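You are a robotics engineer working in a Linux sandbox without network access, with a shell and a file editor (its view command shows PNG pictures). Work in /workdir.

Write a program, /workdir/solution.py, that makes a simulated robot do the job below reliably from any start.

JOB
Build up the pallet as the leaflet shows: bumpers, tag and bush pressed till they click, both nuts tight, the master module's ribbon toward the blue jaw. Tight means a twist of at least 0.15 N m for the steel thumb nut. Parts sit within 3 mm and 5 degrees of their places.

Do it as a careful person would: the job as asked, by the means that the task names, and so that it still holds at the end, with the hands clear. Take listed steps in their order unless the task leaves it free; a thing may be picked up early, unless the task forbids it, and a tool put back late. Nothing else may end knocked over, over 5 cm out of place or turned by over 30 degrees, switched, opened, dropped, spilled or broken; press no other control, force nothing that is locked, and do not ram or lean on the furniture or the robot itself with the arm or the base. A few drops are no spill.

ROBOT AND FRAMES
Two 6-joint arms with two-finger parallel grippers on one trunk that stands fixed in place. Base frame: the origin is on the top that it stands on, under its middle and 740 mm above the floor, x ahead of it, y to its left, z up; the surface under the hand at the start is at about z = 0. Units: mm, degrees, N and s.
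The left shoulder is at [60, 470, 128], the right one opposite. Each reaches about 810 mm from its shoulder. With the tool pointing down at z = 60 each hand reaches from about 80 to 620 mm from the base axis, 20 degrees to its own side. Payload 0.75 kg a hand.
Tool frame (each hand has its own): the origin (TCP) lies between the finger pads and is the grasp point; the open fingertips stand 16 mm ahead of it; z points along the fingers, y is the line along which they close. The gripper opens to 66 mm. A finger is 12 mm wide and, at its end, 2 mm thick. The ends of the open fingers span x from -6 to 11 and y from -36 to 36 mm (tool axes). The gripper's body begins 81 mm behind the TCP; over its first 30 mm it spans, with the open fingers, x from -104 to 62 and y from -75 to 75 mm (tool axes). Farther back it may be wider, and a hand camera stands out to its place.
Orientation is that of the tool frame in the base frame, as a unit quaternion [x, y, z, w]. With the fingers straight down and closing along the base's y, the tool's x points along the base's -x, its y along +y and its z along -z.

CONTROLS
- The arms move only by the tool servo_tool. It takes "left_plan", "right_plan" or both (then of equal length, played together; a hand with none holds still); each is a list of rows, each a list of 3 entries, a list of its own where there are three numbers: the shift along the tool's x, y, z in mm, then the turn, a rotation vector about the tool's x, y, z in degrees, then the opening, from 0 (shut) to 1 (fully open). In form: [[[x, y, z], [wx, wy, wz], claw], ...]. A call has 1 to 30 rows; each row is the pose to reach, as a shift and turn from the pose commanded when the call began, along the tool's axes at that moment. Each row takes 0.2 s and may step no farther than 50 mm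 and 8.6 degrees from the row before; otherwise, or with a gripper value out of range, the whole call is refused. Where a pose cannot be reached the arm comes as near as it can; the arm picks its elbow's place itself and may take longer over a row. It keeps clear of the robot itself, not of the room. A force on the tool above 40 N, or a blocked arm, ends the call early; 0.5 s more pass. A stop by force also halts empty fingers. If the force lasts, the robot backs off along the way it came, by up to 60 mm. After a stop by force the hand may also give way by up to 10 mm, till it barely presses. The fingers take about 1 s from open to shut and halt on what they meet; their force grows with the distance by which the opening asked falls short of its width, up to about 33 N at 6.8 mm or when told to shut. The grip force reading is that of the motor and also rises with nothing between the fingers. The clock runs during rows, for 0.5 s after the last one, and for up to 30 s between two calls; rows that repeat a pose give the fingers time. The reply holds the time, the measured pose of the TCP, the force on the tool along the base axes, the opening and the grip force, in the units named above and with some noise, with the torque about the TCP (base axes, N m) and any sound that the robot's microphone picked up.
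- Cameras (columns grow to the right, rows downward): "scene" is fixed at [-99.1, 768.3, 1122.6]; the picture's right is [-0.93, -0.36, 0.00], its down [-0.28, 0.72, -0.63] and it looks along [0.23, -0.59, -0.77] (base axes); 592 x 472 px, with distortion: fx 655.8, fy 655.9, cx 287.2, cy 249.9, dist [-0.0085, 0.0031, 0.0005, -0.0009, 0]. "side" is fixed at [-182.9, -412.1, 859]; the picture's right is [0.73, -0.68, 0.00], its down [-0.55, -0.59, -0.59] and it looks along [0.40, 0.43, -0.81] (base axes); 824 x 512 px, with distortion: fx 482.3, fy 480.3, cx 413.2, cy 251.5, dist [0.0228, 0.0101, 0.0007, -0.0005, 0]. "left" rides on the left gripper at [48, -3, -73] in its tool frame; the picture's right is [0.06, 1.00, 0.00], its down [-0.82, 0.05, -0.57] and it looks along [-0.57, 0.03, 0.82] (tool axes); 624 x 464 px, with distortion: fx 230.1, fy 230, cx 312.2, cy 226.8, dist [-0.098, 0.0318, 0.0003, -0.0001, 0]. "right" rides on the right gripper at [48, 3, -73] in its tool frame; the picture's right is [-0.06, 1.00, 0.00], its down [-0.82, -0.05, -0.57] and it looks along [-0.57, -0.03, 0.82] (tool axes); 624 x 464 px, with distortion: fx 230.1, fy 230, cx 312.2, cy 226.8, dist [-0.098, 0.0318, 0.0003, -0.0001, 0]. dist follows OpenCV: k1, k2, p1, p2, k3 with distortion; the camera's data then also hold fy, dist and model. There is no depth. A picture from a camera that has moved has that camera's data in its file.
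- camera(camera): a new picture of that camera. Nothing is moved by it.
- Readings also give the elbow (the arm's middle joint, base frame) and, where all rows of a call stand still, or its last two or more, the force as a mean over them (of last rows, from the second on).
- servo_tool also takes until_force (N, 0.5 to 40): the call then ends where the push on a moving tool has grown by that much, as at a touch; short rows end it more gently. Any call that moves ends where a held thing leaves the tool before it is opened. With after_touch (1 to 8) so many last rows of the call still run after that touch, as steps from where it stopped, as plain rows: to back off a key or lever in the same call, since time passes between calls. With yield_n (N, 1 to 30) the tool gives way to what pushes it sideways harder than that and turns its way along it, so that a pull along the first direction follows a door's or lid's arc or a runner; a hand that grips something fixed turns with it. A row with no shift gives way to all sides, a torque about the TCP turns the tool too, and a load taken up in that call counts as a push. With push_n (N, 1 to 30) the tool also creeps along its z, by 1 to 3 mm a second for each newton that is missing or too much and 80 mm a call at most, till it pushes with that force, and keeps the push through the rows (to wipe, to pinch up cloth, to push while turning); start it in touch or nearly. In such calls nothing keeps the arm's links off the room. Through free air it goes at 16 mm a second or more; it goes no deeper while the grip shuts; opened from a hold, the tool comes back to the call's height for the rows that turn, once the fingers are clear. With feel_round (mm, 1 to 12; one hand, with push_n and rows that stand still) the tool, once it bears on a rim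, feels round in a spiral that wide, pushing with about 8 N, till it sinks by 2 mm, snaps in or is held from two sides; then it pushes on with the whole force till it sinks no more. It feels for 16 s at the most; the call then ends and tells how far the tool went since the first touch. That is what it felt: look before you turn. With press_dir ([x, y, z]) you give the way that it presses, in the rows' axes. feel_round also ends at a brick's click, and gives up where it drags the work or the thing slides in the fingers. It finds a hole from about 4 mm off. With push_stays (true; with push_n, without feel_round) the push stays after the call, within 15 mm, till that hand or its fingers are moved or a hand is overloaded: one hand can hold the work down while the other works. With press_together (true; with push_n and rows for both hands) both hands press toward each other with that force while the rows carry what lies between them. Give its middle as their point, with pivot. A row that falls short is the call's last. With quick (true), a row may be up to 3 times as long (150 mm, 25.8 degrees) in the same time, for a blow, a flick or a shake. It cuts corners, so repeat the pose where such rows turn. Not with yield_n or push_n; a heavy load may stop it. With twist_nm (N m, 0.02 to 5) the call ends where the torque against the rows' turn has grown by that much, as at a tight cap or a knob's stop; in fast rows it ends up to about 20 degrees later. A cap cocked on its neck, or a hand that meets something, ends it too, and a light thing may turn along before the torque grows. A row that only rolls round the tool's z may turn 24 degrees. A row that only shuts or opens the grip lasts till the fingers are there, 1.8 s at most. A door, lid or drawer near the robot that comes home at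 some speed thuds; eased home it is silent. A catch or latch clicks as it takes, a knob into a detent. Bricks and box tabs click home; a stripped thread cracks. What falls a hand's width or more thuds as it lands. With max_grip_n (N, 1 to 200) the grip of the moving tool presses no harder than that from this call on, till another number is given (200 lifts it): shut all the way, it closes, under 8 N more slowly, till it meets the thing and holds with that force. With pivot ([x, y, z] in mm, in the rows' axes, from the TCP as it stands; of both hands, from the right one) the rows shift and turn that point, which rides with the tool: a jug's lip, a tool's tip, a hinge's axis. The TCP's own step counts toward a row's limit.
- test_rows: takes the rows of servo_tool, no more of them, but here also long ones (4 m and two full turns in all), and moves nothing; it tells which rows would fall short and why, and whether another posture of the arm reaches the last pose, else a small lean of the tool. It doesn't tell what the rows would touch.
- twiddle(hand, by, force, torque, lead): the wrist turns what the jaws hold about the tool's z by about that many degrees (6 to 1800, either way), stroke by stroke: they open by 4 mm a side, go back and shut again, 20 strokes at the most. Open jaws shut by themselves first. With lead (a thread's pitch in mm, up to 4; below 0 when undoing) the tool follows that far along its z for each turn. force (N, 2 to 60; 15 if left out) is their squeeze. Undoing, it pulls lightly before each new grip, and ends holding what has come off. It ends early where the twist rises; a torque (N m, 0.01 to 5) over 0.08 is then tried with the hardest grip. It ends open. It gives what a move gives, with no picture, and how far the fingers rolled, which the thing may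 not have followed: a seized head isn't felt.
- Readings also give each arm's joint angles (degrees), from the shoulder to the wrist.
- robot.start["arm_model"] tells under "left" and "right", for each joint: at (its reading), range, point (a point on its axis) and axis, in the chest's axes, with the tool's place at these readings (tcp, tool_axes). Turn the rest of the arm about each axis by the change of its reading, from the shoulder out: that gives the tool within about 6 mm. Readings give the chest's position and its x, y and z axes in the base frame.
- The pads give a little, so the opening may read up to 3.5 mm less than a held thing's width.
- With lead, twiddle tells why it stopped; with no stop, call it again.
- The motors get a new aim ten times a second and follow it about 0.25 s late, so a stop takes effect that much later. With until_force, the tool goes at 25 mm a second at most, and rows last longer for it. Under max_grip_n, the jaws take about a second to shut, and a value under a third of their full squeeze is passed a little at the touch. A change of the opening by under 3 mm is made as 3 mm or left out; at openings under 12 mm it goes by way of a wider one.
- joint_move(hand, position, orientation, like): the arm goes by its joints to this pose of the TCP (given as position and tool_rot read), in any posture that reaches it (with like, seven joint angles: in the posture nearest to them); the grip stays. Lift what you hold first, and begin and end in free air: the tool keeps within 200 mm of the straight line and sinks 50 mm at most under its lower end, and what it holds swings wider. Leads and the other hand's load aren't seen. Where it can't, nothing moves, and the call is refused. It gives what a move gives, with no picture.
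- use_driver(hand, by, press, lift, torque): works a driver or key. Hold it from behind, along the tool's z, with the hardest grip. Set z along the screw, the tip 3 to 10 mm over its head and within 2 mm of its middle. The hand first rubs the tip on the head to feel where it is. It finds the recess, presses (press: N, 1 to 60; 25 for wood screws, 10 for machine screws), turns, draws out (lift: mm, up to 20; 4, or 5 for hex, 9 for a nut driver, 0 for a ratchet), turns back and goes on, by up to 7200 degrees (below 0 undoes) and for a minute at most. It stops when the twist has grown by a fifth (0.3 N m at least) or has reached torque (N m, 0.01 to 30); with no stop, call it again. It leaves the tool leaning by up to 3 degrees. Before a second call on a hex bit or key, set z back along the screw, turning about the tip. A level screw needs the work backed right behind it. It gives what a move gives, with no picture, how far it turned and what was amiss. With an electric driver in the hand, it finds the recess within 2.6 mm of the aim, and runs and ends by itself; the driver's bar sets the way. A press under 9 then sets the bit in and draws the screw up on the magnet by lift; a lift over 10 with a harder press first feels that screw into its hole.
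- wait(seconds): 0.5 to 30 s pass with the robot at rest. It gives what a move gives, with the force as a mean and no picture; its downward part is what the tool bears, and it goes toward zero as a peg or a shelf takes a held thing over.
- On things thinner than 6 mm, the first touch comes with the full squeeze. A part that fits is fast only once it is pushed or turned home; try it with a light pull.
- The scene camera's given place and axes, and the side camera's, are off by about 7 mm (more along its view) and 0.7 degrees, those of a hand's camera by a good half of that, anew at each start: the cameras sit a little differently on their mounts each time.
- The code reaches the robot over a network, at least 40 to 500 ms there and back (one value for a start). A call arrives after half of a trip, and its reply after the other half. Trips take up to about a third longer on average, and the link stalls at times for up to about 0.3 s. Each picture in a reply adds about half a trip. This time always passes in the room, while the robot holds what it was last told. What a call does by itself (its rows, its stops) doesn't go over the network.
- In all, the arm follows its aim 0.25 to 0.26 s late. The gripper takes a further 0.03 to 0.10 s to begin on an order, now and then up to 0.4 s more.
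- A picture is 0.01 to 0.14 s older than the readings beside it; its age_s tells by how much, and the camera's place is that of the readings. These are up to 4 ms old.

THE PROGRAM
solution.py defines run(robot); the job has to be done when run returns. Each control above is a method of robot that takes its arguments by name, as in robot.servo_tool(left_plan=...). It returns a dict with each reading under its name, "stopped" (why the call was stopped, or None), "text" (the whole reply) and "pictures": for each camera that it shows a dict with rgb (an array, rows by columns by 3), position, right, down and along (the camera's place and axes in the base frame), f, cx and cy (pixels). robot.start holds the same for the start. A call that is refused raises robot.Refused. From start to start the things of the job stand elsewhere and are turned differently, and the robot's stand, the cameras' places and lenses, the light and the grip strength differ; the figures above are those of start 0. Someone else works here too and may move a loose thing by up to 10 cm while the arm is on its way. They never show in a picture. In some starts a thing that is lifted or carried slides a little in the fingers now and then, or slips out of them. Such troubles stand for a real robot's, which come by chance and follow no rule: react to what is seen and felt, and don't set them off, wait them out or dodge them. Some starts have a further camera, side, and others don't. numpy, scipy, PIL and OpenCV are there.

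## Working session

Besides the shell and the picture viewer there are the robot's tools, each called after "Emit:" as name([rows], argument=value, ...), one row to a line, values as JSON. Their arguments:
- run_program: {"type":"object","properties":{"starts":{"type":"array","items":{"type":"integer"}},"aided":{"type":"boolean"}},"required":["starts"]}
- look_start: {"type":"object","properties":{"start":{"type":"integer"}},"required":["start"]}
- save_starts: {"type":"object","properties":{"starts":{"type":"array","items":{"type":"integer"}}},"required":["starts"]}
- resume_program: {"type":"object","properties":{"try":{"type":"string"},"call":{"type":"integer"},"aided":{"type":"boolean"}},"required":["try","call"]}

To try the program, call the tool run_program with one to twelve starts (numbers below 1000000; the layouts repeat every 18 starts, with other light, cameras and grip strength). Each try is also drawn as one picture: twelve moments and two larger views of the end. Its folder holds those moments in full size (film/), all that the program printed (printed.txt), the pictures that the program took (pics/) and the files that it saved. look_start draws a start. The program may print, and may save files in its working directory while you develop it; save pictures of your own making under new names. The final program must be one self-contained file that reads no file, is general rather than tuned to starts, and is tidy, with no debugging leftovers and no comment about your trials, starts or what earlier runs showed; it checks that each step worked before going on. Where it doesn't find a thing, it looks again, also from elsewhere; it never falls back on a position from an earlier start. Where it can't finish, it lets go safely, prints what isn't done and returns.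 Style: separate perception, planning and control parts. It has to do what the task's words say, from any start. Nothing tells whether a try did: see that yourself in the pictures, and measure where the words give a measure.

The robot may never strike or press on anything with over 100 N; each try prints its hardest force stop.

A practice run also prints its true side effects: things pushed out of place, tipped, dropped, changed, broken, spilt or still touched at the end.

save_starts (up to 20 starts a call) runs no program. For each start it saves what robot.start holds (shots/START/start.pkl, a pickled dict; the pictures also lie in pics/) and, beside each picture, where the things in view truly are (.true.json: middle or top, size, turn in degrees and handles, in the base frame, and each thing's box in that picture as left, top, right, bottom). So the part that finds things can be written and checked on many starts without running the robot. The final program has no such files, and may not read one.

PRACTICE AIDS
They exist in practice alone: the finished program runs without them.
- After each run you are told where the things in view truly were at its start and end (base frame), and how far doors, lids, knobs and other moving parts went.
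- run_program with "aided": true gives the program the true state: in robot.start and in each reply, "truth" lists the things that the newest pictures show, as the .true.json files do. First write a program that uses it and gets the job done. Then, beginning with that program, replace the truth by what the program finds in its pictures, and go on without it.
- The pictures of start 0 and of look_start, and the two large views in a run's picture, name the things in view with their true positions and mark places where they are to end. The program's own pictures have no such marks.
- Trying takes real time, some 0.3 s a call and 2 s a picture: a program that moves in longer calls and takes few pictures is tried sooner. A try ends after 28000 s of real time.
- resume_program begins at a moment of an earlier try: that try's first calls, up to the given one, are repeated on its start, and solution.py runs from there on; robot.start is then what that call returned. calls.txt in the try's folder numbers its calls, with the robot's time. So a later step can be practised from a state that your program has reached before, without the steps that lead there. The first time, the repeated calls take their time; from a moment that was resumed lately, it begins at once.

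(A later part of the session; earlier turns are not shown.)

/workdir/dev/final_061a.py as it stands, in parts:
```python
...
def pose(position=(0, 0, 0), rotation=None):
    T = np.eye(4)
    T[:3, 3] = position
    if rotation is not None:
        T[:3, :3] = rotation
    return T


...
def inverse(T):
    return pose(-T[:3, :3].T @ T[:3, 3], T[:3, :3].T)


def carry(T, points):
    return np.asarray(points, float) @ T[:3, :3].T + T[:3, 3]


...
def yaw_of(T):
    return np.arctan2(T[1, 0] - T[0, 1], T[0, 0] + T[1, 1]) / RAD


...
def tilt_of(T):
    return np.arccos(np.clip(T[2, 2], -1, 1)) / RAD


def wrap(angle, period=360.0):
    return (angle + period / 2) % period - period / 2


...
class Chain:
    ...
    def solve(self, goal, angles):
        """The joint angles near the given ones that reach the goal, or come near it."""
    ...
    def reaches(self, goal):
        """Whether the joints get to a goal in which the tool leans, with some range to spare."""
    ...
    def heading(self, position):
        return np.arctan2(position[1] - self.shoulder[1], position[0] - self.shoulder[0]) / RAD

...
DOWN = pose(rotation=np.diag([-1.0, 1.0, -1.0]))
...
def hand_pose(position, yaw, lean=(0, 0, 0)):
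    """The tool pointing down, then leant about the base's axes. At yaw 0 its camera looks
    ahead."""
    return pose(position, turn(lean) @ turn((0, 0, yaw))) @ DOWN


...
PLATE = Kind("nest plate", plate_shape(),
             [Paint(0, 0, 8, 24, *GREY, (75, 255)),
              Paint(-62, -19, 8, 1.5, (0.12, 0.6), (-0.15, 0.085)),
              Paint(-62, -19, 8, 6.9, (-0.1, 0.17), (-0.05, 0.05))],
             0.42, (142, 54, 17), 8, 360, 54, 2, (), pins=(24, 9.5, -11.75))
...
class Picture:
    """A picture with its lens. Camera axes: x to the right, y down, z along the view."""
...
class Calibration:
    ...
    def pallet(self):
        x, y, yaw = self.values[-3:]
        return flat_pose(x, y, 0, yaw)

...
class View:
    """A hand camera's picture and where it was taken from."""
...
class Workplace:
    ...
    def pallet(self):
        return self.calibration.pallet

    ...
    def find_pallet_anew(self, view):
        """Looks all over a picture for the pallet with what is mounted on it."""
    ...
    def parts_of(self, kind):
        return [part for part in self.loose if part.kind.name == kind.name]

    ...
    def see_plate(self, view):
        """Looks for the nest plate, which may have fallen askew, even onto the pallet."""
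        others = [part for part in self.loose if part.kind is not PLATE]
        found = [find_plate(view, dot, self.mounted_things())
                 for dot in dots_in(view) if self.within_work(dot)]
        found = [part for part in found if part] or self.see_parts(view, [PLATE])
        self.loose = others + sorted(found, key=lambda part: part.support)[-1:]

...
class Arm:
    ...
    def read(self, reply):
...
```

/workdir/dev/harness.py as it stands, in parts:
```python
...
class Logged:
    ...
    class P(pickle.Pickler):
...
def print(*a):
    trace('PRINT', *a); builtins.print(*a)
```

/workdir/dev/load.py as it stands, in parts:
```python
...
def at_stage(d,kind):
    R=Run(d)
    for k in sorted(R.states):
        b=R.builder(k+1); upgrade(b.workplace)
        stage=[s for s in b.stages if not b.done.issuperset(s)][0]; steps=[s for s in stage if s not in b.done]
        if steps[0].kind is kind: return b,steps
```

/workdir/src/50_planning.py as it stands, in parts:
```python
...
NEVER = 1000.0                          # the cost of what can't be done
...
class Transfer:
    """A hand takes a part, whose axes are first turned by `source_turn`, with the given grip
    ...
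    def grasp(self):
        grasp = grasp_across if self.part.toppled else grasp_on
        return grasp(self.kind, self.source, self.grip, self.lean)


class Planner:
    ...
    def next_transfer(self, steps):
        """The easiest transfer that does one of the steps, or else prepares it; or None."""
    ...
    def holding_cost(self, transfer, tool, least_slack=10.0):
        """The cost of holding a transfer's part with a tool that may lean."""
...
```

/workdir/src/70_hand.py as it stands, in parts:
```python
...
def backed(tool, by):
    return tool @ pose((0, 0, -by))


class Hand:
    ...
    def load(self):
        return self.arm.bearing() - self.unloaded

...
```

Emit:
run_program(starts=[410012,410013,410014,410015,410016,410017,410018,410019,410020,410021,410022,410023])

```text
start 410012: the program ran to its end; ended at 1497 s after 859 calls; force stops 0; side effects: none; picture: runs/062_start410012/film.png
truly, at the start (base frame, mm): switch target middle [195.0, -124.0, 10.0], turned 23.0 degrees; spacer pillar middle [268.0, 474.0, 14.0], turned -91.0 degrees; spacer pillar middle [260.0, -275.0, 14.0], turned -67.0 degrees; nest plate middle [330.0, 403.0, 13.0], turned -91.0 degrees; nest insert middle [262.0, -111.0, 11.0], turned -67.0 degrees; jaw block middle [290.0, -175.0, 15.0], turned -67.0 degrees; master module middle [316.0, -237.0, 18.0], turned 113.0 degrees; lens sleeve middle [266.0, 344.0, 16.0], turned -91.0 degrees; corner bumper middle [203.0, 475.0, 11.0], turned -91.0 degrees; corner bumper middle [200.0, -301.0, 11.0], turned -67.0 degrees; corner bumper middle [202.0, 417.0, 11.0], turned -91.0 degrees; corner bumper middle [177.0, -248.0, 11.0], turned -67.0 degrees; steel thumb nut middle [267.0, 414.0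, 12.0], turned -91.0 degrees; steel thumb nut middle [236.0, -220.0, 12.0], turned -67.0 degrees; data tag middle [201.0, 355.0, 11.0], turned -91.0 degrees; sleeve bush middle [153.0, -191.0, 11.0], turned -67.0 degrees
truly, at the end (base frame, mm): switch target middle [216.0, 78.0, 20.0], turned 90.0 degrees; spacer pillar middle [276.0, 161.0, 24.0], turned -92.0 degrees; spacer pillar middle [273.0, 45.0, 24.0], turned -67.0 degrees; nest plate middle [274.0, 102.0, 42.0], turned -91.0 degrees; nest insert middle [275.0, 114.0, 49.0], turned -91.0 degrees; jaw block middle [274.0, 83.0, 52.0], turned -91.0 degrees; master module middle [275.0, 114.0, 66.0], turned -91.0 degrees; lens sleeve middle [332.0, 102.0, 29.0], turned -93.0 degrees; corner bumper middle [339.0, 36.0, 21.0], turned -137.0 degrees; corner bumper middle [207.0, 38.0, 21.0], turned -37.0 degrees; corner bumper middle [341.0, 168.0, 21.0], turned -17.0 degrees; corner bumper middle [209.0, 170.0, 21.0], turned -68.0 degrees; steel thumb nut middle [275.0, 161.0, 49.0], turned -114.0 degrees; steel thumb nut middle [273.0, 45.0, 49.0], turned -87.0 degrees; data tag middle [217.0, 130.0, 21.0], turned 141.0 degrees; sleeve bush middle [332.0, 102.0, 21.0], turned -132.0 degrees
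The pallet is built up.

start 410013: the program ran to its end; ended at 1017 s after 708 calls; force stops 0; side effects: none; picture: runs/062_start410013/film.png
truly, at the start (base frame, mm): switch target middle [279.0, -217.0, 10.0], turned 2.0 degrees; spacer pillar middle [298.0, 333.0, 14.0], turned -110.0 degrees; spacer pillar middle [285.0, -382.0, 14.0], turned -88.0 degrees; nest plate middle [333.0, 246.0, 13.0], turned -110.0 degrees; nest insert middle [347.0, -229.0, 11.0], turned -88.0 degrees; jaw block middle [349.0, -299.0, 15.0], turned -88.0 degrees; master module middle [351.0, -366.0, 18.0], turned 92.0 degrees; lens sleeve middle [253.0, 211.0, 16.0], turned -110.0 degrees; corner bumper middle [236.0, 355.0, 11.0], turned -110.0 degrees; corner bumper middle [220.0, -384.0, 11.0], turned -88.0 degrees; corner bumper middle [217.0, 301.0, 11.0], turned -110.0 degrees; corner bumper middle [218.0, -326.0, 11.0], turned -88.0 degrees; steel thumb nut middle [277.0, 277.0, 12.0], turned -110.0 degrees; steel thumb nut middle [283.0, -322.0, 12.0], turned -88.0 degrees; data tag middle [195.0, 243.0, 11.0], turned -110.0 degrees; sleeve bush middle [216.0, -264.0, 11.0], turned -88.0 degrees
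truly, at the end (base frame, mm): switch target middle [213.0, -25.0, 20.0], turned 90.0 degrees; spacer pillar middle [272.0, 58.0, 24.0], turned -108.0 degrees; nest plate middle [271.0, 0.0, 42.0], turned -90.0 degrees; nest insert middle [272.0, 13.0, 49.0], turned -90.0 degrees; jaw block middle [271.0, -19.0, 52.0], turned -90.0 degrees; master module middle [272.0, 13.0, 66.0], turned -90.0 degrees; lens sleeve middle [329.0, 0.0, 29.0], turned -109.0 degrees; corner bumper middle [338.0, 66.0, 21.0], turned -110.0 degrees; corner bumper middle [337.0, -66.0, 21.0], turned -133.0 degrees; corner bumper middle [206.0, 67.0, 21.0], turned -126.0 degrees; corner bumper middle [205.0, -65.0, 21.0], turned -58.0 degrees; steel thumb nut middle [272.0, 58.0, 49.0], turned -130.0 degrees; steel thumb nut middle [271.0, -58.0, 49.0], turned -109.0 degrees; data tag middle [214.0, 27.0, 21.0], turned -110.0 degrees; sleeve bush middle [329.0, 0.0, 21.0], turned -62.0 degrees; grey kit tray middle [287.0, -296.0, 4.0], turned -88.0 degrees
Trying again: the sleeve bush at (0, 58) doesn't click
The pallet is built up.

start 410014: the program ran to its end; ended at 1124 s after 756 calls; force stops 0; side effects: none; picture: runs/062_start410014/film.png
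truly, at the start (base frame, mm): switch target middle [271.0, -140.0, 10.0], turned -11.0 degrees; spacer pillar middle [278.0, 423.0, 14.0], turned -97.0 degrees; spacer pillar middle [238.0, -302.0, 14.0], turned -101.0 degrees; nest plate middle [332.0, 346.0, 13.0], turned -97.0 degrees; nest insert middle [333.0, -168.0, 11.0], turned -101.0 degrees; jaw block middle [320.0, -237.0, 15.0], turned -101.0 degrees; master module middle [306.0, -302.0, 18.0], turned 79.0 degrees; lens sleeve middle [262.0, 294.0, 16.0], turned -97.0 degrees; corner bumper middle [214.0, 431.0, 11.0], turned -97.0 degrees; corner bumper middle [174.0, -289.0, 11.0], turned -101.0 degrees; corner bumper middle [207.0, 373.0, 11.0], turned -97.0 degrees; corner bumper middle [186.0, -232.0, 11.0], turned -101.0 degrees; steel thumb nut middle [271.0, 363.0, 12.0], turned -97.0 degrees; steel thumb nut middle [250.0, -243.0, 12.0], turned -101.0 degrees; data tag middle [199.0, 312.0, 11.0], turned -97.0 degrees; sleeve bush middle [198.0, -171.0, 11.0], turned -101.0 degrees
truly, at the end (base frame, mm): switch target middle [163.0, 31.0, 20.0], turned -91.0 degrees; spacer pillar middle [221.0, -2.0, 24.0], turned -99.0 degrees; spacer pillar middle [223.0, 114.0, 24.0], turned -117.0 degrees; nest plate middle [222.0, 56.0, 42.0], turned -91.0 degrees; nest insert middle [222.0, 68.0, 49.0], turned -91.0 degrees; jaw block middle [221.0, 36.0, 52.0], turned -91.0 degrees; master module middle [222.0, 68.0, 66.0], turned -90.0 degrees; lens sleeve middle [279.0, 55.0, 29.0], turned -98.0 degrees; corner bumper middle [288.0, 121.0, 21.0], turned -54.0 degrees; corner bumper middle [286.0, -11.0, 21.0], turned -102.0 degrees; corner bumper middle [156.0, 123.0, 21.0], turned 36.0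 degrees; corner bumper middle [154.0, -9.0, 21.0], turned -72.0 degrees; steel thumb nut middle [220.0, -2.0, 49.0], turned -120.0 degrees; steel thumb nut middle [222.0, 114.0, 49.0], turned -81.0 degrees; data tag middle [164.0, 83.0, 21.0], turned -113.0 degrees; sleeve bush middle [279.0, 55.0, 21.0], turned -105.0 degrees
Trying again: the sleeve bush at (0, 58) doesn't click
The pallet is built up.

start 410015: the program ran to its end; ended at 1329 s after 850 calls; force stops 0; side effects: none; picture: runs/062_start410015/film.png
truly, at the start (base frame, mm): switch target middle [259.0, -93.0, 10.0], turned 17.0 degrees; spacer pillar middle [328.0, 468.0, 14.0], turned -95.0 degrees; spacer pillar middle [307.0, -251.0, 14.0], turned -73.0 degrees; nest plate middle [385.0, 393.0, 13.0], turned -95.0 degrees; nest insert middle [328.0, -88.0, 11.0], turned -73.0 degrees; jaw block middle [348.0, -155.0, 15.0], turned -73.0 degrees; master module middle [368.0, -219.0, 18.0], turned 107.0 degrees; lens sleeve middle [317.0, 338.0, 16.0], turned -95.0 degrees; corner bumper middle [263.0, 473.0, 11.0], turned -95.0 degrees; corner bumper middle [245.0, -270.0, 11.0], turned -73.0 degrees; corner bumper middle [258.0, 415.0, 11.0], turned -95.0 degrees; corner bumper middle [228.0, -214.0, 11.0], turned -73.0 degrees; steel thumb nut middle [323.0, 408.0, 12.0], turned -95.0 degrees; steel thumb nut middle [290.0, -193.0, 12.0], turned -73.0 degrees; data tag middle [253.0, 354.0, 11.0], turned -95.0 degrees; sleeve bush middle [210.0, -155.0, 11.0], turned -73.0 degrees
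truly, at the end (base frame, mm): switch target middle [213.0, 80.0, 20.0], turned 89.0 degrees; spacer pillar middle [274.0, 162.0, 24.0], turned -97.0 degrees; spacer pillar middle [271.0, 46.0, 24.0], turned -76.0 degrees; nest plate middle [273.0, 103.0, 42.0], turned -92.0 degrees; nest insert middle [273.0, 116.0, 49.0], turned -91.0 degrees; jaw block middle [273.0, 85.0, 52.0], turned -92.0 degrees; master module middle [273.0, 115.0, 66.0], turned -91.0 degrees; lens sleeve middle [330.0, 102.0, 29.0], turned -98.0 degrees; corner bumper middle [208.0, 172.0, 21.0], turned -69.0 degrees; corner bumper middle [336.0, 36.0, 21.0], turned -76.0 degrees; corner bumper middle [204.0, 40.0, 21.0], turned -97.0 degrees; corner bumper middle [340.0, 168.0, 21.0], turned -45.0 degrees; steel thumb nut middle [274.0, 162.0, 49.0], turned -121.0 degrees; steel thumb nut middle [271.0, 46.0, 49.0], turned -102.0 degrees; data tag middle [215.0, 132.0, 21.0], turned -127.0 degrees; sleeve bush middle [330.0, 102.0, 21.0], turned 14.0 degrees
Trying again: the corner bumper isn't where it was seen
The pallet is built up.

start 410016: the program ran to its end; ended at 1120 s after 697 calls; force stops 0; side effects: none; picture: runs/062_start410016/film.png
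truly, at the start (base frame, mm): switch target middle [312.0, -215.0, 10.0], turned -28.0 degrees; spacer pillar middle [243.0, 369.0, 14.0], turned -85.0 degrees; spacer pillar middle [235.0, -361.0, 14.0], turned -118.0 degrees; nest plate middle [312.0, 305.0, 13.0], turned -85.0 degrees; nest insert middle [364.0, -259.0, 11.0], turned -118.0 degrees; jaw block middle [332.0, -321.0, 15.0], turned -118.0 degrees; master module middle [301.0, -381.0, 18.0], turned 62.0 degrees; lens sleeve middle [254.0, 240.0, 16.0], turned -85.0 degrees; corner bumper middle [179.0, 364.0, 11.0], turned -85.0 degrees; corner bumper middle [178.0, -331.0, 11.0], turned -118.0 degrees; corner bumper middle [183.0, 306.0, 11.0], turned -85.0 degrees; corner bumper middle [205.0, -280.0, 11.0], turned -118.0 degrees; steel thumb nut middle [248.0, 309.0, 12.0], turned -85.0 degrees; steel thumb nut middle [263.0, -308.0, 12.0], turned -118.0 degrees; data tag middle [189.0, 244.0, 11.0], turned -85.0 degrees; sleeve bush middle [233.0, -225.0, 11.0], turned -118.0 degrees
truly, at the end (base frame, mm): switch target middle [212.0, -27.0, 20.0], turned -91.0 degrees; spacer pillar middle [270.0, 56.0, 24.0], turned -63.0 degrees; spacer pillar middle [269.0, -60.0, 24.0], turned -118.0 degrees; nest plate middle [269.0, -2.0, 42.0], turned -91.0 degrees; nest insert middle [270.0, 11.0, 49.0], turned 89.0 degrees; jaw block middle [269.0, -21.0, 52.0], turned -91.0 degrees; master module middle [269.0, 11.0, 66.0], turned -90.0 degrees; lens sleeve middle [328.0, -3.0, 29.0], turned -76.0 degrees; corner bumper middle [204.0, 65.0, 21.0], turned 109.0 degrees; corner bumper middle [335.0, -69.0, 21.0], turned 167.0 degrees; corner bumper middle [336.0, 63.0, 21.0], turned -92.0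 degrees; corner bumper middle [203.0, -67.0, 21.0], turned -103.0 degrees; steel thumb nut middle [270.0, 56.0, 49.0], turned -110.0 degrees; steel thumb nut middle [269.0, -60.0, 49.0], turned -139.0 degrees; data tag middle [212.0, 25.0, 21.0], turned -86.0 degrees; sleeve bush middle [327.0, -3.0, 21.0], turned -119.0 degrees
Trying again: the corner bumper isn't where it was seen
Trying again: the nest plate slipped out of the fingers
The pallet is built up.

start 410017: the program ran to its end; ended at 1090 s after 729 calls; force stops 0; side effects: none; picture: runs/062_start410017/film.png
truly, at the start (base frame, mm): switch target middle [154.0, -146.0, 10.0], turned 0.0 degrees; spacer pillar middle [240.0, 345.0, 14.0], turned -77.0 degrees; spacer pillar middle [154.0, -311.0, 14.0], turned -90.0 degrees; nest plate middle [317.0, 291.0, 13.0], turned -77.0 degrees; nest insert middle [221.0, -160.0, 11.0], turned -90.0 degrees; jaw block middle [221.0, -230.0, 15.0], turned -90.0 degrees; master module middle [221.0, -297.0, 18.0], turned 90.0 degrees; lens sleeve middle [269.0, 219.0, 16.0], turned -77.0 degrees; corner bumper middle [177.0, 331.0, 11.0], turned -77.0 degrees; corner bumper middle [89.0, -311.0, 11.0], turned -90.0 degrees; corner bumper middle [189.0, 275.0, 11.0], turned -77.0 degrees; corner bumper middle [89.0, -253.0, 11.0], turned -90.0 degrees; steel thumb nut middle [253.0, 287.0, 12.0], turned -77.0 degrees; steel thumb nut middle [154.0, -251.0, 12.0], turned -90.0 degrees; data tag middle [203.0, 214.0, 11.0], turned -77.0 degrees; sleeve bush middle [89.0, -191.0, 11.0], turned -90.0 degrees
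truly, at the end (base frame, mm): switch target middle [165.0, -27.0, 20.0], turned -89.0 degrees; spacer pillar middle [223.0, 58.0, 24.0], turned -78.0 degrees; spacer pillar middle [224.0, -58.0, 24.0], turned -179.0 degrees; nest plate middle [223.0, 0.0, 42.0], turned -89.0 degrees; nest insert middle [223.0, 13.0, 49.0], turned -89.0 degrees; jaw block middle [224.0, -18.0, 52.0], turned -89.0 degrees; master module middle [224.0, 13.0, 66.0], turned -89.0 degrees; lens sleeve middle [281.0, 1.0, 29.0], turned -77.0 degrees; corner bumper middle [288.0, 67.0, 21.0], turned -2.0 degrees; corner bumper middle [290.0, -65.0, 21.0], turned 149.0 degrees; corner bumper middle [156.0, 65.0, 21.0], turned -107.0 degrees; corner bumper middle [158.0, -67.0, 21.0], turned -90.0 degrees; steel thumb nut middle [222.0, 58.0, 49.0], turned -100.0 degrees; steel thumb nut middle [224.0, -58.0, 49.0], turned -112.0 degrees; data tag middle [165.0, 26.0, 21.0], turned -92.0 degrees; sleeve bush middle [281.0, 1.0, 21.0], turned -88.0 degrees
The pallet is built up.

start 410018: the program ran to its end; ended at 1342 s after 825 calls; force stops 0; side effects: none; picture: runs/062_start410018/film.png
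truly, at the start (base frame, mm): switch target middle [255.0, -123.0, 10.0], turned -31.0 degrees; spacer pillar middle [276.0, 466.0, 14.0], turned -97.0 degrees; spacer pillar middle [171.0, -265.0, 14.0], turned -121.0 degrees; nest plate middle [330.0, 389.0, 13.0], turned -97.0 degrees; nest insert middle [305.0, -170.0, 11.0], turned -121.0 degrees; jaw block middle [270.0, -230.0, 15.0], turned -121.0 degrees; master module middle [235.0, -288.0, 18.0], turned 59.0 degrees; lens sleeve middle [260.0, 337.0, 16.0], turned -97.0 degrees; corner bumper middle [212.0, 474.0, 11.0], turned -97.0 degrees; corner bumper middle [115.0, -232.0, 11.0], turned -121.0 degrees; corner bumper middle [205.0, 417.0, 11.0], turned -97.0 degrees; corner bumper middle [145.0, -182.0, 11.0], turned -121.0 degrees; steel thumb nut middle [269.0, 406.0, 12.0], turned -97.0 degrees; steel thumb nut middle [202.0, -213.0, 12.0], turned -121.0 degrees; data tag middle [197.0, 355.0, 11.0], turned -97.0 degrees; sleeve bush middle [176.0, -128.0, 11.0], turned -121.0 degrees
truly, at the end (base frame, mm): switch target middle [213.0, 79.0, 20.0], turned -90.0 degrees; spacer pillar middle [270.0, 47.0, 24.0], turned -121.0 degrees; nest plate middle [271.0, 104.0, 42.0], turned -91.0 degrees; nest insert middle [272.0, 115.0, 49.0], turned 89.0 degrees; jaw block middle [271.0, 84.0, 52.0], turned 89.0 degrees; master module middle [272.0, 115.0, 66.0], turned -90.0 degrees; lens sleeve middle [329.0, 104.0, 29.0], turned -99.0 degrees; corner bumper middle [337.0, 169.0, 21.0], turned -54.0 degrees; corner bumper middle [205.0, 171.0, 21.0], turned -30.0 degrees; corner bumper middle [336.0, 37.0, 21.0], turned -128.0 degrees; corner bumper middle [204.0, 39.0, 21.0], turned -106.0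 degrees; steel thumb nut middle [271.0, 162.0, 49.0], turned -129.0 degrees; steel thumb nut middle [270.0, 46.0, 49.0], turned -147.0 degrees; data tag middle [213.0, 131.0, 21.0], turned 142.0 degrees; sleeve bush middle [329.0, 103.0, 21.0], turned -105.0 degrees; white kit tray middle [271.0, 381.0, 4.0], turned -97.0 degrees
Trying again: the steel thumb nut slipped out of the fingers
The pallet is built up.

start 410019: the program ran to its end; ended at 1288 s after 827 calls; force stops 0; side effects: none; picture: runs/062_start410019/film.png
truly, at the start (base frame, mm): switch target middle [249.0, -308.0, 10.0], turned 19.0 degrees; spacer pillar middle [197.0, 246.0, 14.0], turned -69.0 degrees; spacer pillar middle [301.0, -465.0, 14.0], turned -71.0 degrees; nest plate middle [281.0, 203.0, 13.0], turned -69.0 degrees; nest insert middle [317.0, -301.0, 11.0], turned -71.0 degrees; jaw block middle [339.0, -368.0, 15.0], turned -71.0 degrees; master module middle [361.0, -431.0, 18.0], turned 109.0 degrees; lens sleeve middle [244.0, 125.0, 16.0], turned -69.0 degrees; corner bumper middle [136.0, 223.0, 11.0], turned -69.0 degrees; corner bumper middle [240.0, -485.0, 11.0], turned -71.0 degrees; corner bumper middle [157.0, 169.0, 11.0], turned -69.0 degrees; corner bumper middle [221.0, -430.0, 11.0], turned -71.0 degrees; steel thumb nut middle [219.0, 190.0, 12.0], turned -69.0 degrees; steel thumb nut middle [282.0, -408.0, 12.0], turned -71.0 degrees; data tag middle [179.0, 111.0, 11.0], turned -69.0 degrees; sleeve bush middle [201.0, -372.0, 11.0], turned -71.0 degrees
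truly, at the end (base frame, mm): switch target middle [217.0, -128.0, 20.0], turned -91.0 degrees; spacer pillar middle [276.0, -46.0, 24.0], turned -69.0 degrees; spacer pillar middle [275.0, -162.0, 24.0], turned -74.0 degrees; nest plate middle [275.0, -104.0, 42.0], turned -91.0 degrees; nest insert middle [275.0, -92.0, 49.0], turned -91.0 degrees; jaw block middle [275.0, -123.0, 52.0], turned -91.0 degrees; master module middle [276.0, -92.0, 66.0], turned -91.0 degrees; lens sleeve middle [333.0, -104.0, 29.0], turned -161.0 degrees; corner bumper middle [208.0, -169.0, 21.0], turned -85.0 degrees; corner bumper middle [340.0, -171.0, 21.0], turned -72.0 degrees; corner bumper middle [342.0, -39.0, 21.0], turned -84.0 degrees; corner bumper middle [210.0, -37.0, 21.0], turned 32.0 degrees; steel thumb nut middle [276.0, -46.0, 49.0], turned -109.0 degrees; steel thumb nut middle [274.0, -162.0, 49.0], turned -96.0 degrees; data tag middle [218.0, -77.0, 21.0], turned -70.0 degrees; sleeve bush middle [333.0, -104.0, 21.0], turned -88.0 degrees
Trying again: the jaw block isn't where it was seen
The pallet is built up.

start 410020: the program ran to its end; ended at 1248 s after 840 calls; force stops 0; side effects: none; picture: runs/062_start410020/film.png
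truly, at the start (base frame, mm): switch target middle [286.0, -202.0, 10.0], turned -2.0 degrees; spacer pillar middle [216.0, 290.0, 14.0], turned -115.0 degrees; spacer pillar middle [281.0, -367.0, 14.0], turned -92.0 degrees; nest plate middle [244.0, 200.0, 13.0], turned -115.0 degrees; nest insert middle [352.0, -218.0, 11.0], turned -92.0 degrees; jaw block middle [351.0, -288.0, 15.0], turned -92.0 degrees; master module middle [349.0, -355.0, 18.0], turned 88.0 degrees; lens sleeve middle [161.0, 172.0, 16.0], turned -115.0 degrees; corner bumper middle [157.0, 317.0, 11.0], turned -115.0 degrees; corner bumper middle [216.0, -365.0, 11.0], turned -92.0 degrees; corner bumper middle [132.0, 265.0, 11.0], turned -115.0 degrees; corner bumper middle [218.0, -307.0, 11.0], turned -92.0 degrees; steel thumb nut middle [191.0, 236.0, 12.0], turned -115.0 degrees; steel thumb nut middle [283.0, -307.0, 12.0], turned -92.0 degrees; data tag middle [106.0, 208.0, 11.0], turned -115.0 degrees; sleeve bush middle [220.0, -245.0, 11.0], turned -92.0 degrees
truly, at the end (base frame, mm): switch target middle [160.0, -83.0, 20.0], turned -93.0 degrees; spacer pillar middle [217.0, -117.0, 24.0], turned -2.0 degrees; spacer pillar middle [223.0, -2.0, 24.0], turned -95.0 degrees; nest plate middle [219.0, -60.0, 42.0], turned -93.0 degrees; nest insert middle [220.0, -47.0, 49.0], turned -93.0 degrees; jaw block middle [218.0, -79.0, 52.0], turned 87.0 degrees; master module middle [220.0, -47.0, 66.0], turned -93.0 degrees; lens sleeve middle [277.0, -63.0, 29.0], turned 162.0 degrees; corner bumper middle [290.0, 2.0, 21.0], turned -44.0 degrees; corner bumper middle [282.0, -129.0, 21.0], turned -126.0 degrees; corner bumper middle [158.0, 10.0, 21.0], turned -148.0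 degrees; corner bumper middle [150.0, -122.0, 21.0], turned -65.0 degrees; steel thumb nut middle [217.0, -118.0, 49.0], turned 6.0 degrees; steel thumb nut middle [223.0, -2.0, 49.0], turned -129.0 degrees; data tag middle [164.0, -31.0, 21.0], turned -97.0 degrees; sleeve bush middle [278.0, -63.0, 21.0], turned -105.0 degrees
Trying again: the data tag isn't where it was seen
The pallet is built up.

start 410021: the program ran to its end; ended at 791 s after 411 calls; force stops 0; side effects: none; picture: runs/062_start410021/film.png
truly, at the start (base frame, mm): switch target middle [152.0, -156.0, 10.0], turned 20.0 degrees; spacer pillar middle [324.0, 420.0, 14.0], turned -118.0 degrees; spacer pillar middle [208.0, -311.0, 14.0], turned -70.0 degrees; nest plate middle [346.0, 328.0, 13.0], turned -118.0 degrees; nest insert middle [220.0, -148.0, 11.0], turned -70.0 degrees; jaw block middle [244.0, -213.0, 15.0], turned -70.0 degrees; master module middle [267.0, -276.0, 18.0], turned 110.0 degrees; lens sleeve middle [262.0, 305.0, 16.0], turned -118.0 degrees; corner bumper middle [267.0, 451.0, 11.0], turned -118.0 degrees; corner bumper middle [147.0, -334.0, 11.0], turned -70.0 degrees; corner bumper middle [239.0, 400.0, 11.0], turned -118.0 degrees; corner bumper middle [128.0, -279.0, 11.0], turned -70.0 degrees; steel thumb nut middle [296.0, 367.0, 12.0], turned -118.0 degrees; steel thumb nut middle [188.0, -255.0, 12.0], turned -70.0 degrees; data tag middle [210.0, 345.0, 11.0], turned -118.0 degrees; sleeve bush middle [106.0, -221.0, 11.0], turned -70.0 degrees
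truly, at the end (base frame, mm): switch target middle [217.0, 23.0, 20.0], turned 90.0 degrees; spacer pillar middle [276.0, 107.0, 24.0], turned -118.0 degrees; spacer pillar middle [275.0, -9.0, 24.0], turned -70.0 degrees; nest plate middle [295.0, 92.0, 40.0], turned -98.0 degrees; nest insert middle [220.0, -148.0, 11.0], turned -70.0 degrees; jaw block middle [244.0, -213.0, 15.0], turned -70.0 degrees; master module middle [267.0, -276.0, 18.0], turned 110.0 degrees; lens sleeve middle [262.0, 305.0, 16.0], turned -118.0 degrees; corner bumper middle [209.0, -16.0, 21.0], turned -119.0 degrees; corner bumper middle [209.0, 116.0, 21.0], turned 79.0 degrees; corner bumper middle [341.0, 116.0, 21.0], turned -103.0 degrees; corner bumper middle [341.0, -16.0, 21.0], turned -82.0 degrees; steel thumb nut middle [296.0, 367.0, 12.0], turned -118.0 degrees; steel thumb nut middle [188.0, -255.0, 12.0], turned -70.0 degrees; data tag middle [217.0, 76.0, 21.0], turned 151.0 degrees; sleeve bush middle [333.0, 50.0, 21.0], turned 4.0 degrees
Trying again: the corner bumper isn't where it was seen
Trying again: the nest plate slipped out of the fingers
Trying again: the left arm fell short of its goal
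Trying again: the left arm fell short of its goal
Trying again: the left arm fell short of its goal
Trying again: the left arm fell short of its goal
Trying again: the left arm fell short of its goal
Trying again: the left arm fell short of its goal
Trying again: the left arm fell short of its goal
Trying again: the left arm fell short of its goal
Trying again: the left arm fell short of its goal
Trying again: the left arm fell short of its goal
Trying again: the left arm fell short of its goal
Trying again: the left arm fell short of its goal
Trying again: the left arm fell short of its goal
Trying again: the left arm fell short of its goal
Trying again: the left arm fell short of its goal
Trying again: the left arm fell short of its goal
Trying again: the left arm fell short of its goal
Trying again: the left arm fell short of its goal
Trying again: the left arm fell short of its goal
Trying again: the left arm fell short of its goal
Trying again: the left arm fell short of its goal
Giving up: too many setbacks
Not done: nest plate at (0, 0), steel thumb nut at (-58, 0), steel thumb nut at (58, 0), nest insert at (-11.75, 0), jaw block at (19.25, 0), master module at (-11.75, 0), lens sleeve at (0, 58)

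start 410022: the program ran to its end; ended at 1047 s after 691 calls; force stops 0; side effects: none; picture: runs/062_start410022/film.png
truly, at the start (base frame, mm): switch target middle [201.0, -188.0, 10.0], turned 17.0 degrees; spacer pillar middle [269.0, 376.0, 14.0], turned -70.0 degrees; spacer pillar middle [249.0, -346.0, 14.0], turned -73.0 degrees; nest plate middle [352.0, 331.0, 13.0], turned -70.0 degrees; nest insert middle [269.0, -183.0, 11.0], turned -73.0 degrees; jaw block middle [290.0, -249.0, 15.0], turned -73.0 degrees; master module middle [310.0, -313.0, 18.0], turned 107.0 degrees; lens sleeve middle [313.0, 254.0, 16.0], turned -70.0 degrees; corner bumper middle [208.0, 354.0, 11.0], turned -70.0 degrees; corner bumper middle [187.0, -365.0, 11.0], turned -73.0 degrees; corner bumper middle [228.0, 299.0, 11.0], turned -70.0 degrees; corner bumper middle [170.0, -309.0, 11.0], turned -73.0 degrees; steel thumb nut middle [289.0, 320.0, 12.0], turned -70.0 degrees; steel thumb nut middle [232.0, -288.0, 12.0], turned -73.0 degrees; data tag middle [249.0, 241.0, 11.0], turned -70.0 degrees; sleeve bush middle [152.0, -250.0, 11.0], turned -73.0 degrees
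truly, at the end (base frame, mm): switch target middle [213.0, -27.0, 20.0], turned 90.0 degrees; spacer pillar middle [270.0, 58.0, 24.0], turned -72.0 degrees; spacer pillar middle [271.0, -58.0, 24.0], turned -74.0 degrees; nest plate middle [271.0, -1.0, 42.0], turned -90.0 degrees; nest insert middle [271.0, 11.0, 49.0], turned -90.0 degrees; jaw block middle [271.0, -19.0, 52.0], turned -89.0 degrees; master module middle [271.0, 11.0, 66.0], turned -89.0 degrees; lens sleeve middle [328.0, 0.0, 29.0], turned -74.0 degrees; corner bumper middle [336.0, 66.0, 21.0], turned -42.0 degrees; corner bumper middle [205.0, -67.0, 21.0], turned 76.0 degrees; corner bumper middle [204.0, 65.0, 21.0], turned -102.0 degrees; corner bumper middle [337.0, -66.0, 21.0], turned -119.0 degrees; steel thumb nut middle [270.0, 58.0, 49.0], turned -96.0 degrees; steel thumb nut middle [271.0, -58.0, 49.0], turned -98.0 degrees; data tag middle [212.0, 25.0, 21.0], turned -86.0 degrees; sleeve bush middle [329.0, 0.0, 21.0], turned -75.0 degrees
Trying again: the data tag isn't where it was seen
The pallet is built up.

start 410023: the program ran to its end; ended at 1562 s after 810 calls; force stops 0; side effects: none; picture: runs/062_start410023/film.png
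truly, at the start (base frame, mm): switch target middle [217.0, -113.0, 10.0], turned 13.0 degrees; spacer pillar middle [289.0, 414.0, 14.0], turned -92.0 degrees; spacer pillar middle [253.0, -274.0, 14.0], turned -77.0 degrees; nest plate middle [350.0, 342.0, 13.0], turned -92.0 degrees; nest insert middle [286.0, -113.0, 11.0], turned -77.0 degrees; jaw block middle [301.0, -182.0, 15.0], turned -77.0 degrees; master module middle [316.0, -247.0, 18.0], turned 103.0 degrees; lens sleeve middle [285.0, 284.0, 16.0], turned -92.0 degrees; corner bumper middle [224.0, 416.0, 11.0], turned -92.0 degrees; corner bumper middle [190.0, -288.0, 11.0], turned -77.0 degrees; corner bumper middle [222.0, 358.0, 11.0], turned -92.0 degrees; corner bumper middle [177.0, -232.0, 11.0], turned -77.0 degrees; steel thumb nut middle [287.0, 354.0, 12.0], turned -92.0 degrees; steel thumb nut middle [240.0, -216.0, 12.0], turned -77.0 degrees; data tag middle [220.0, 296.0, 11.0], turned -92.0 degrees; sleeve bush middle [164.0, -171.0, 11.0], turned -77.0 degrees
truly, at the end (base frame, mm): switch target middle [213.0, 78.0, 20.0], turned 90.0 degrees; spacer pillar middle [271.0, 162.0, 24.0], turned -92.0 degrees; spacer pillar middle [271.0, 46.0, 24.0], turned -78.0 degrees; nest plate middle [271.0, 104.0, 42.0], turned -90.0 degrees; nest insert middle [271.0, 115.0, 49.0], turned -90.0 degrees; jaw block middle [271.0, 84.0, 52.0], turned -90.0 degrees; master module middle [271.0, 116.0, 66.0], turned -90.0 degrees; lens sleeve middle [329.0, 105.0, 29.0], turned -92.0 degrees; corner bumper middle [205.0, 38.0, 21.0], turned 178.0 degrees; corner bumper middle [337.0, 39.0, 21.0], turned -78.0 degrees; corner bumper middle [336.0, 171.0, 21.0], turned -61.0 degrees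; corner bumper middle [204.0, 170.0, 21.0], turned -77.0 degrees; steel thumb nut middle [270.0, 162.0, 49.0], turned -115.0 degrees; steel thumb nut middle [271.0, 46.0, 49.0], turned -103.0 degrees; data tag middle [213.0, 130.0, 21.0], turned -107.0 degrees; sleeve bush middle [329.0, 105.0, 21.0], turned -137.0 degrees
The pallet is built up.
```

```bash
cd /workdir; tail -45 runs/062_start410021/calls.txt | tr '\n' ';'; ls runs/062_start410021/pics | tail -12; python3 - <<'E'
import glob,os,cv2,json,numpy as np
fs=sorted([f for f in glob.glob('runs/062_start410021/pics/*.png') if not os.path.basename(f).startswith('000_')],key=lambda f:int(os.path.basename(f).split('_')[0]))[-4:]
for f in fs: print(f,open(f[:-3]+'json').read()[:200])
E
ls runs/062_start410021/film
```

```text
367 666.7 s servo_tool;368 667.8 s servo_tool;369 668.9 s servo_tool;370 670.1 s servo_tool;371 671.1 s servo_tool;372 672.3 s servo_tool;373 674.0 s servo_tool;374 676.1 s servo_tool;375 676.5 s camera;376 678.2 s servo_tool;377 683.3 s servo_tool;378 688.7 s servo_tool;379 689.0 s camera;380 691.0 s servo_tool;381 691.5 s camera;382 694.7 s servo_tool;383 695.8 s servo_tool;384 697.8 s servo_tool;385 699.8 s servo_tool;386 703.5 s servo_tool;387 708.0 s servo_tool;388 708.4 s camera;389 718.3 s servo_tool;390 721.6 s servo_tool;391 724.8 s servo_tool;392 728.1 s servo_tool;393 731.2 s servo_tool;394 734.4 s servo_tool;395 737.6 s servo_tool;396 740.9 s servo_tool;397 744.1 s servo_tool;398 747.2 s servo_tool;399 750.3 s servo_tool;400 753.5 s servo_tool;401 756.6 s servo_tool;402 759.9 s servo_tool;403 763.1 s servo_tool;404 766.4 s servo_tool;405 769.6 s servo_tool;406 772.9 s servo_tool;407 776.2 s servo_tool;408 779.4 s servo_tool;409 782.8 s servo_tool;410 789.8 s servo_tool;411 791.0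 s servo_tool;399_right.json
399_right.png
402_right.json
402_right.png
422_right.json
422_right.png
426_left.json
426_left.png
428_left.json
428_left.png
436_left.json
436_left.png
runs/062_start410021/pics/422_right.png {"position": [267.5, 35.2, 151.5], "right": [0.9789, 0.2043, -0.0025], "down": [0.1709, -0.8118, 0.5583], "along": [0.112, -0.547, -0.8297], "f": 230.1, "cx": 312.2, "cy": 226.8, "fy": 230.0, "dist": 
runs/062_start410021/pics/426_left.png {"position": [366.2, 362.2, 158.5], "right": [0.8867, -0.4622, 0.0078], "down": [-0.3896, -0.7381, 0.5509], "along": [-0.2489, -0.4916, -0.8345], "f": 230.1, "cx": 312.2, "cy": 226.8, "fy": 230.0, "di
runs/062_start410021/pics/428_left.png {"position": [366.5, 366.3, 119.7], "right": [0.8851, -0.4653, 0.0038], "down": [-0.3901, -0.7373, 0.5515], "along": [-0.2538, -0.4896, -0.8342], "f": 230.1, "cx": 312.2, "cy": 226.8, "fy": 230.0, "di
runs/062_start410021/pics/436_left.png {"position": [226.6, 41.6, 209.3], "right": [-0.0295, 0.9995, 0.0133], "down": [0.8017, 0.0158, 0.5977], "along": [0.5972, 0.0283, -0.8016], "f": 230.1, "cx": 312.2, "cy": 226.8, "fy": 230.0, "dist": 
00_0s.png
01_31s.png
02_76s.png
03_99s.png
04_147s.png
05_185s.png
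06_255s.png
07_323s.png
08_451s.png
09_561s.png
10_728s.png
11_791s.png
```

View /workdir/runs/062_start410021/film.png

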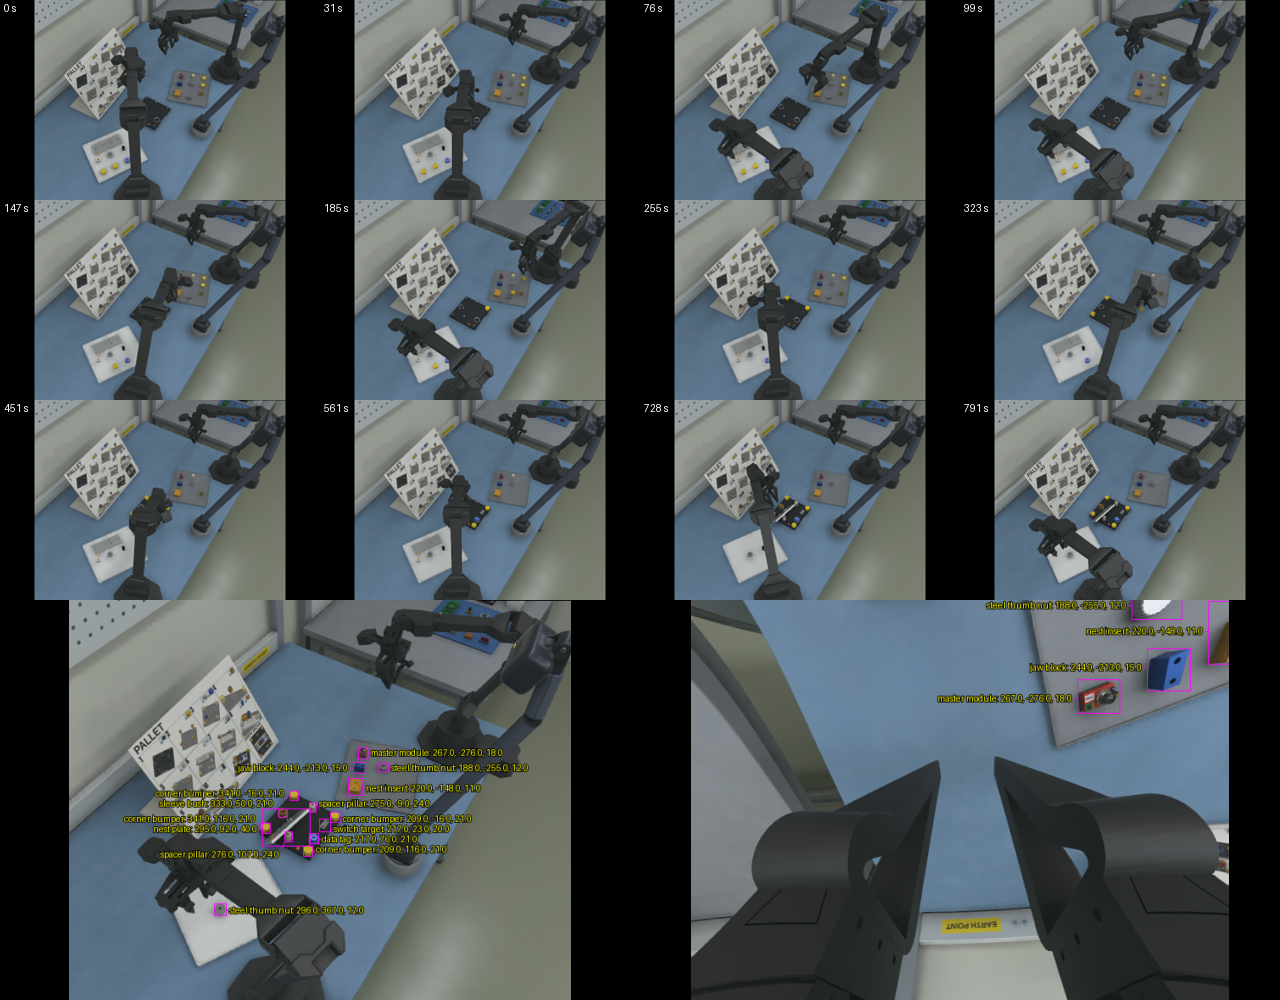

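```bash
cd /workdir; cat > /tmp/t.py <<'E'
exec(open('/workdir/dev/load.py').read())
VERBOSE=True
b,steps=at_stage('050_start161' if os.path.exists('runs/050_start161') else '051_start161',PLATE); w=b.workplace; P=b.planner
print(w.pallet[:3,3],yaw_of(w.pallet))
d=json.load(open('runs/062_start410021/pics/436_left.json')); rgb=cv2.imread('runs/062_start410021/pics/436_left.png')[:,:,::-1].copy()
pic=Picture(dict(d,rgb=rgb)); ch=P.chains['left']
tool=pic.given@inverse(b.calibration.mounts['left']); ang=ch.solve(tool,b.hands['left'].arm.angles)
v=View(pic,b.calibration,'left',ang,66.0)
print(w.find_pallet_anew(v), w.pallet[:3,3])
w.see_plate(v); part=w.parts_of(PLATE)[0]
print(part.pose.round(2),tilt_of(part.pose),yaw_of(part.pose),carry(inverse(w.pallet),part.pose[:3,3]))
t=P.next_transfer(steps); print(t.side,t.grip,t.lean,t.cost,t.spot[:2,3],t.grasp.round(2))
for side in P.chains:
  ch=P.chains[side]
  for grip in (0,180,90,270):
    for lean in (-34,-22,-11,0,11,22,34):
        t=Transfer(0,side,part,grip,0,lean=lean); tool=t.grasp
        a=ch.rest*(0,1,1,1,1,0); a=ch.solve(hand_pose(tool[:3,3],ch.heading(tool[:3,3])),a); a[5]=ch.roll_sign*-wrap(yaw_of(tool@DOWN)-ch.heading(tool[:3,3])); a=ch.solve(tool,a)
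        c=P.holding_cost(t,tool)
        if c<NEVER: print(side,grip,lean,'tilt',round(tilt_of(tool@DOWN)),round(c),ch.reaches(tool),ch.reaches(backed(tool,60)),a.round())
pickle.dump(part.pose,open('/tmp/platepose.pkl','wb'))
E
python3 /tmp/t.py; cp runs/062_start410021/pics/436_left.png /tmp/a.png; python3 - <<'E'
import cv2,numpy as np
a=cv2.imread('/workdir/runs/062_start410021/pics/436_left.png'); b=cv2.imread('/workdir/runs/062_start410021/film/10_728s.png')
b=cv2.resize(b,None,fx=a.shape[0]/b.shape[0],fy=a.shape[0]/b.shape[0])
cv2.imwrite('/tmp/a.png',np.hstack([a,b]))
E
```

```text
[274.59  48.6    0.  ] -90.08018142747201
pallet left 0.85 254 6.80
True [271.09  49.69   0.  ]
plate 0.89 245 [283.7 93.5 31.8] 50.65
[[ -0.14   0.63   0.77 283.66]
 [ -0.99  -0.09  -0.1   93.5 ]
 [  0.    -0.77   0.63  31.79]
 [  0.     0.     0.     1.  ]] 50.64754694872821 -97.90511095008341 [-43.68  13.05  31.79]
left 270 0 107.92954250946691 [345.89 326.85] [[  0.63  -0.14  -0.77 302.66]
 [ -0.09  -0.99   0.1  102.85]
 [ -0.77   0.    -0.63  50.53]
 [  0.     0.     0.     1.  ]]
left 0 -11 tilt 52 269 True True [ 43.  47.  67.  37. 103. -54.]
left 0 0 tilt 51 241 True False [ 46.  53.  55.  31. 112. -51.]
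left 0 11 tilt 51 286 False False [ 49.  60.  41.  26. 124. -48.]
left 180 -11 tilt 51 279 False False [ 49.  59.  44.  25. 123. 130.]
left 180 0 tilt 51 240 True False [ 45.  52.  57.  31. 112. 128.]
left 180 11 tilt 52 279 True True [ 42.  46.  69.  37. 102. 125.]
left 90 -34 tilt 17 5 True True [51. 30. 83. 12. 80. 40.]
left 90 -22 tilt 29 5 True True [48. 37. 74. 18. 92. 37.]
left 90 -11 tilt 40 10 True True [ 46.  44.  65.  24. 102.  36.]
left 270 -11 tilt 62 24 False False [  43.   59.   49.   37.  123. -139.]
left 270 0 tilt 51 6 True False [  44.   51.   58.   30.  113. -142.]
left 270 11 tilt 40 5 True True [  46.   43.   67.   24.  102. -143.]
left 270 22 tilt 29 5 True True [  49.   36.   75.   18.   91. -142.]
left 270 34 tilt 17 5 True True [  52.   29.   84.   12.   79. -139.]
```

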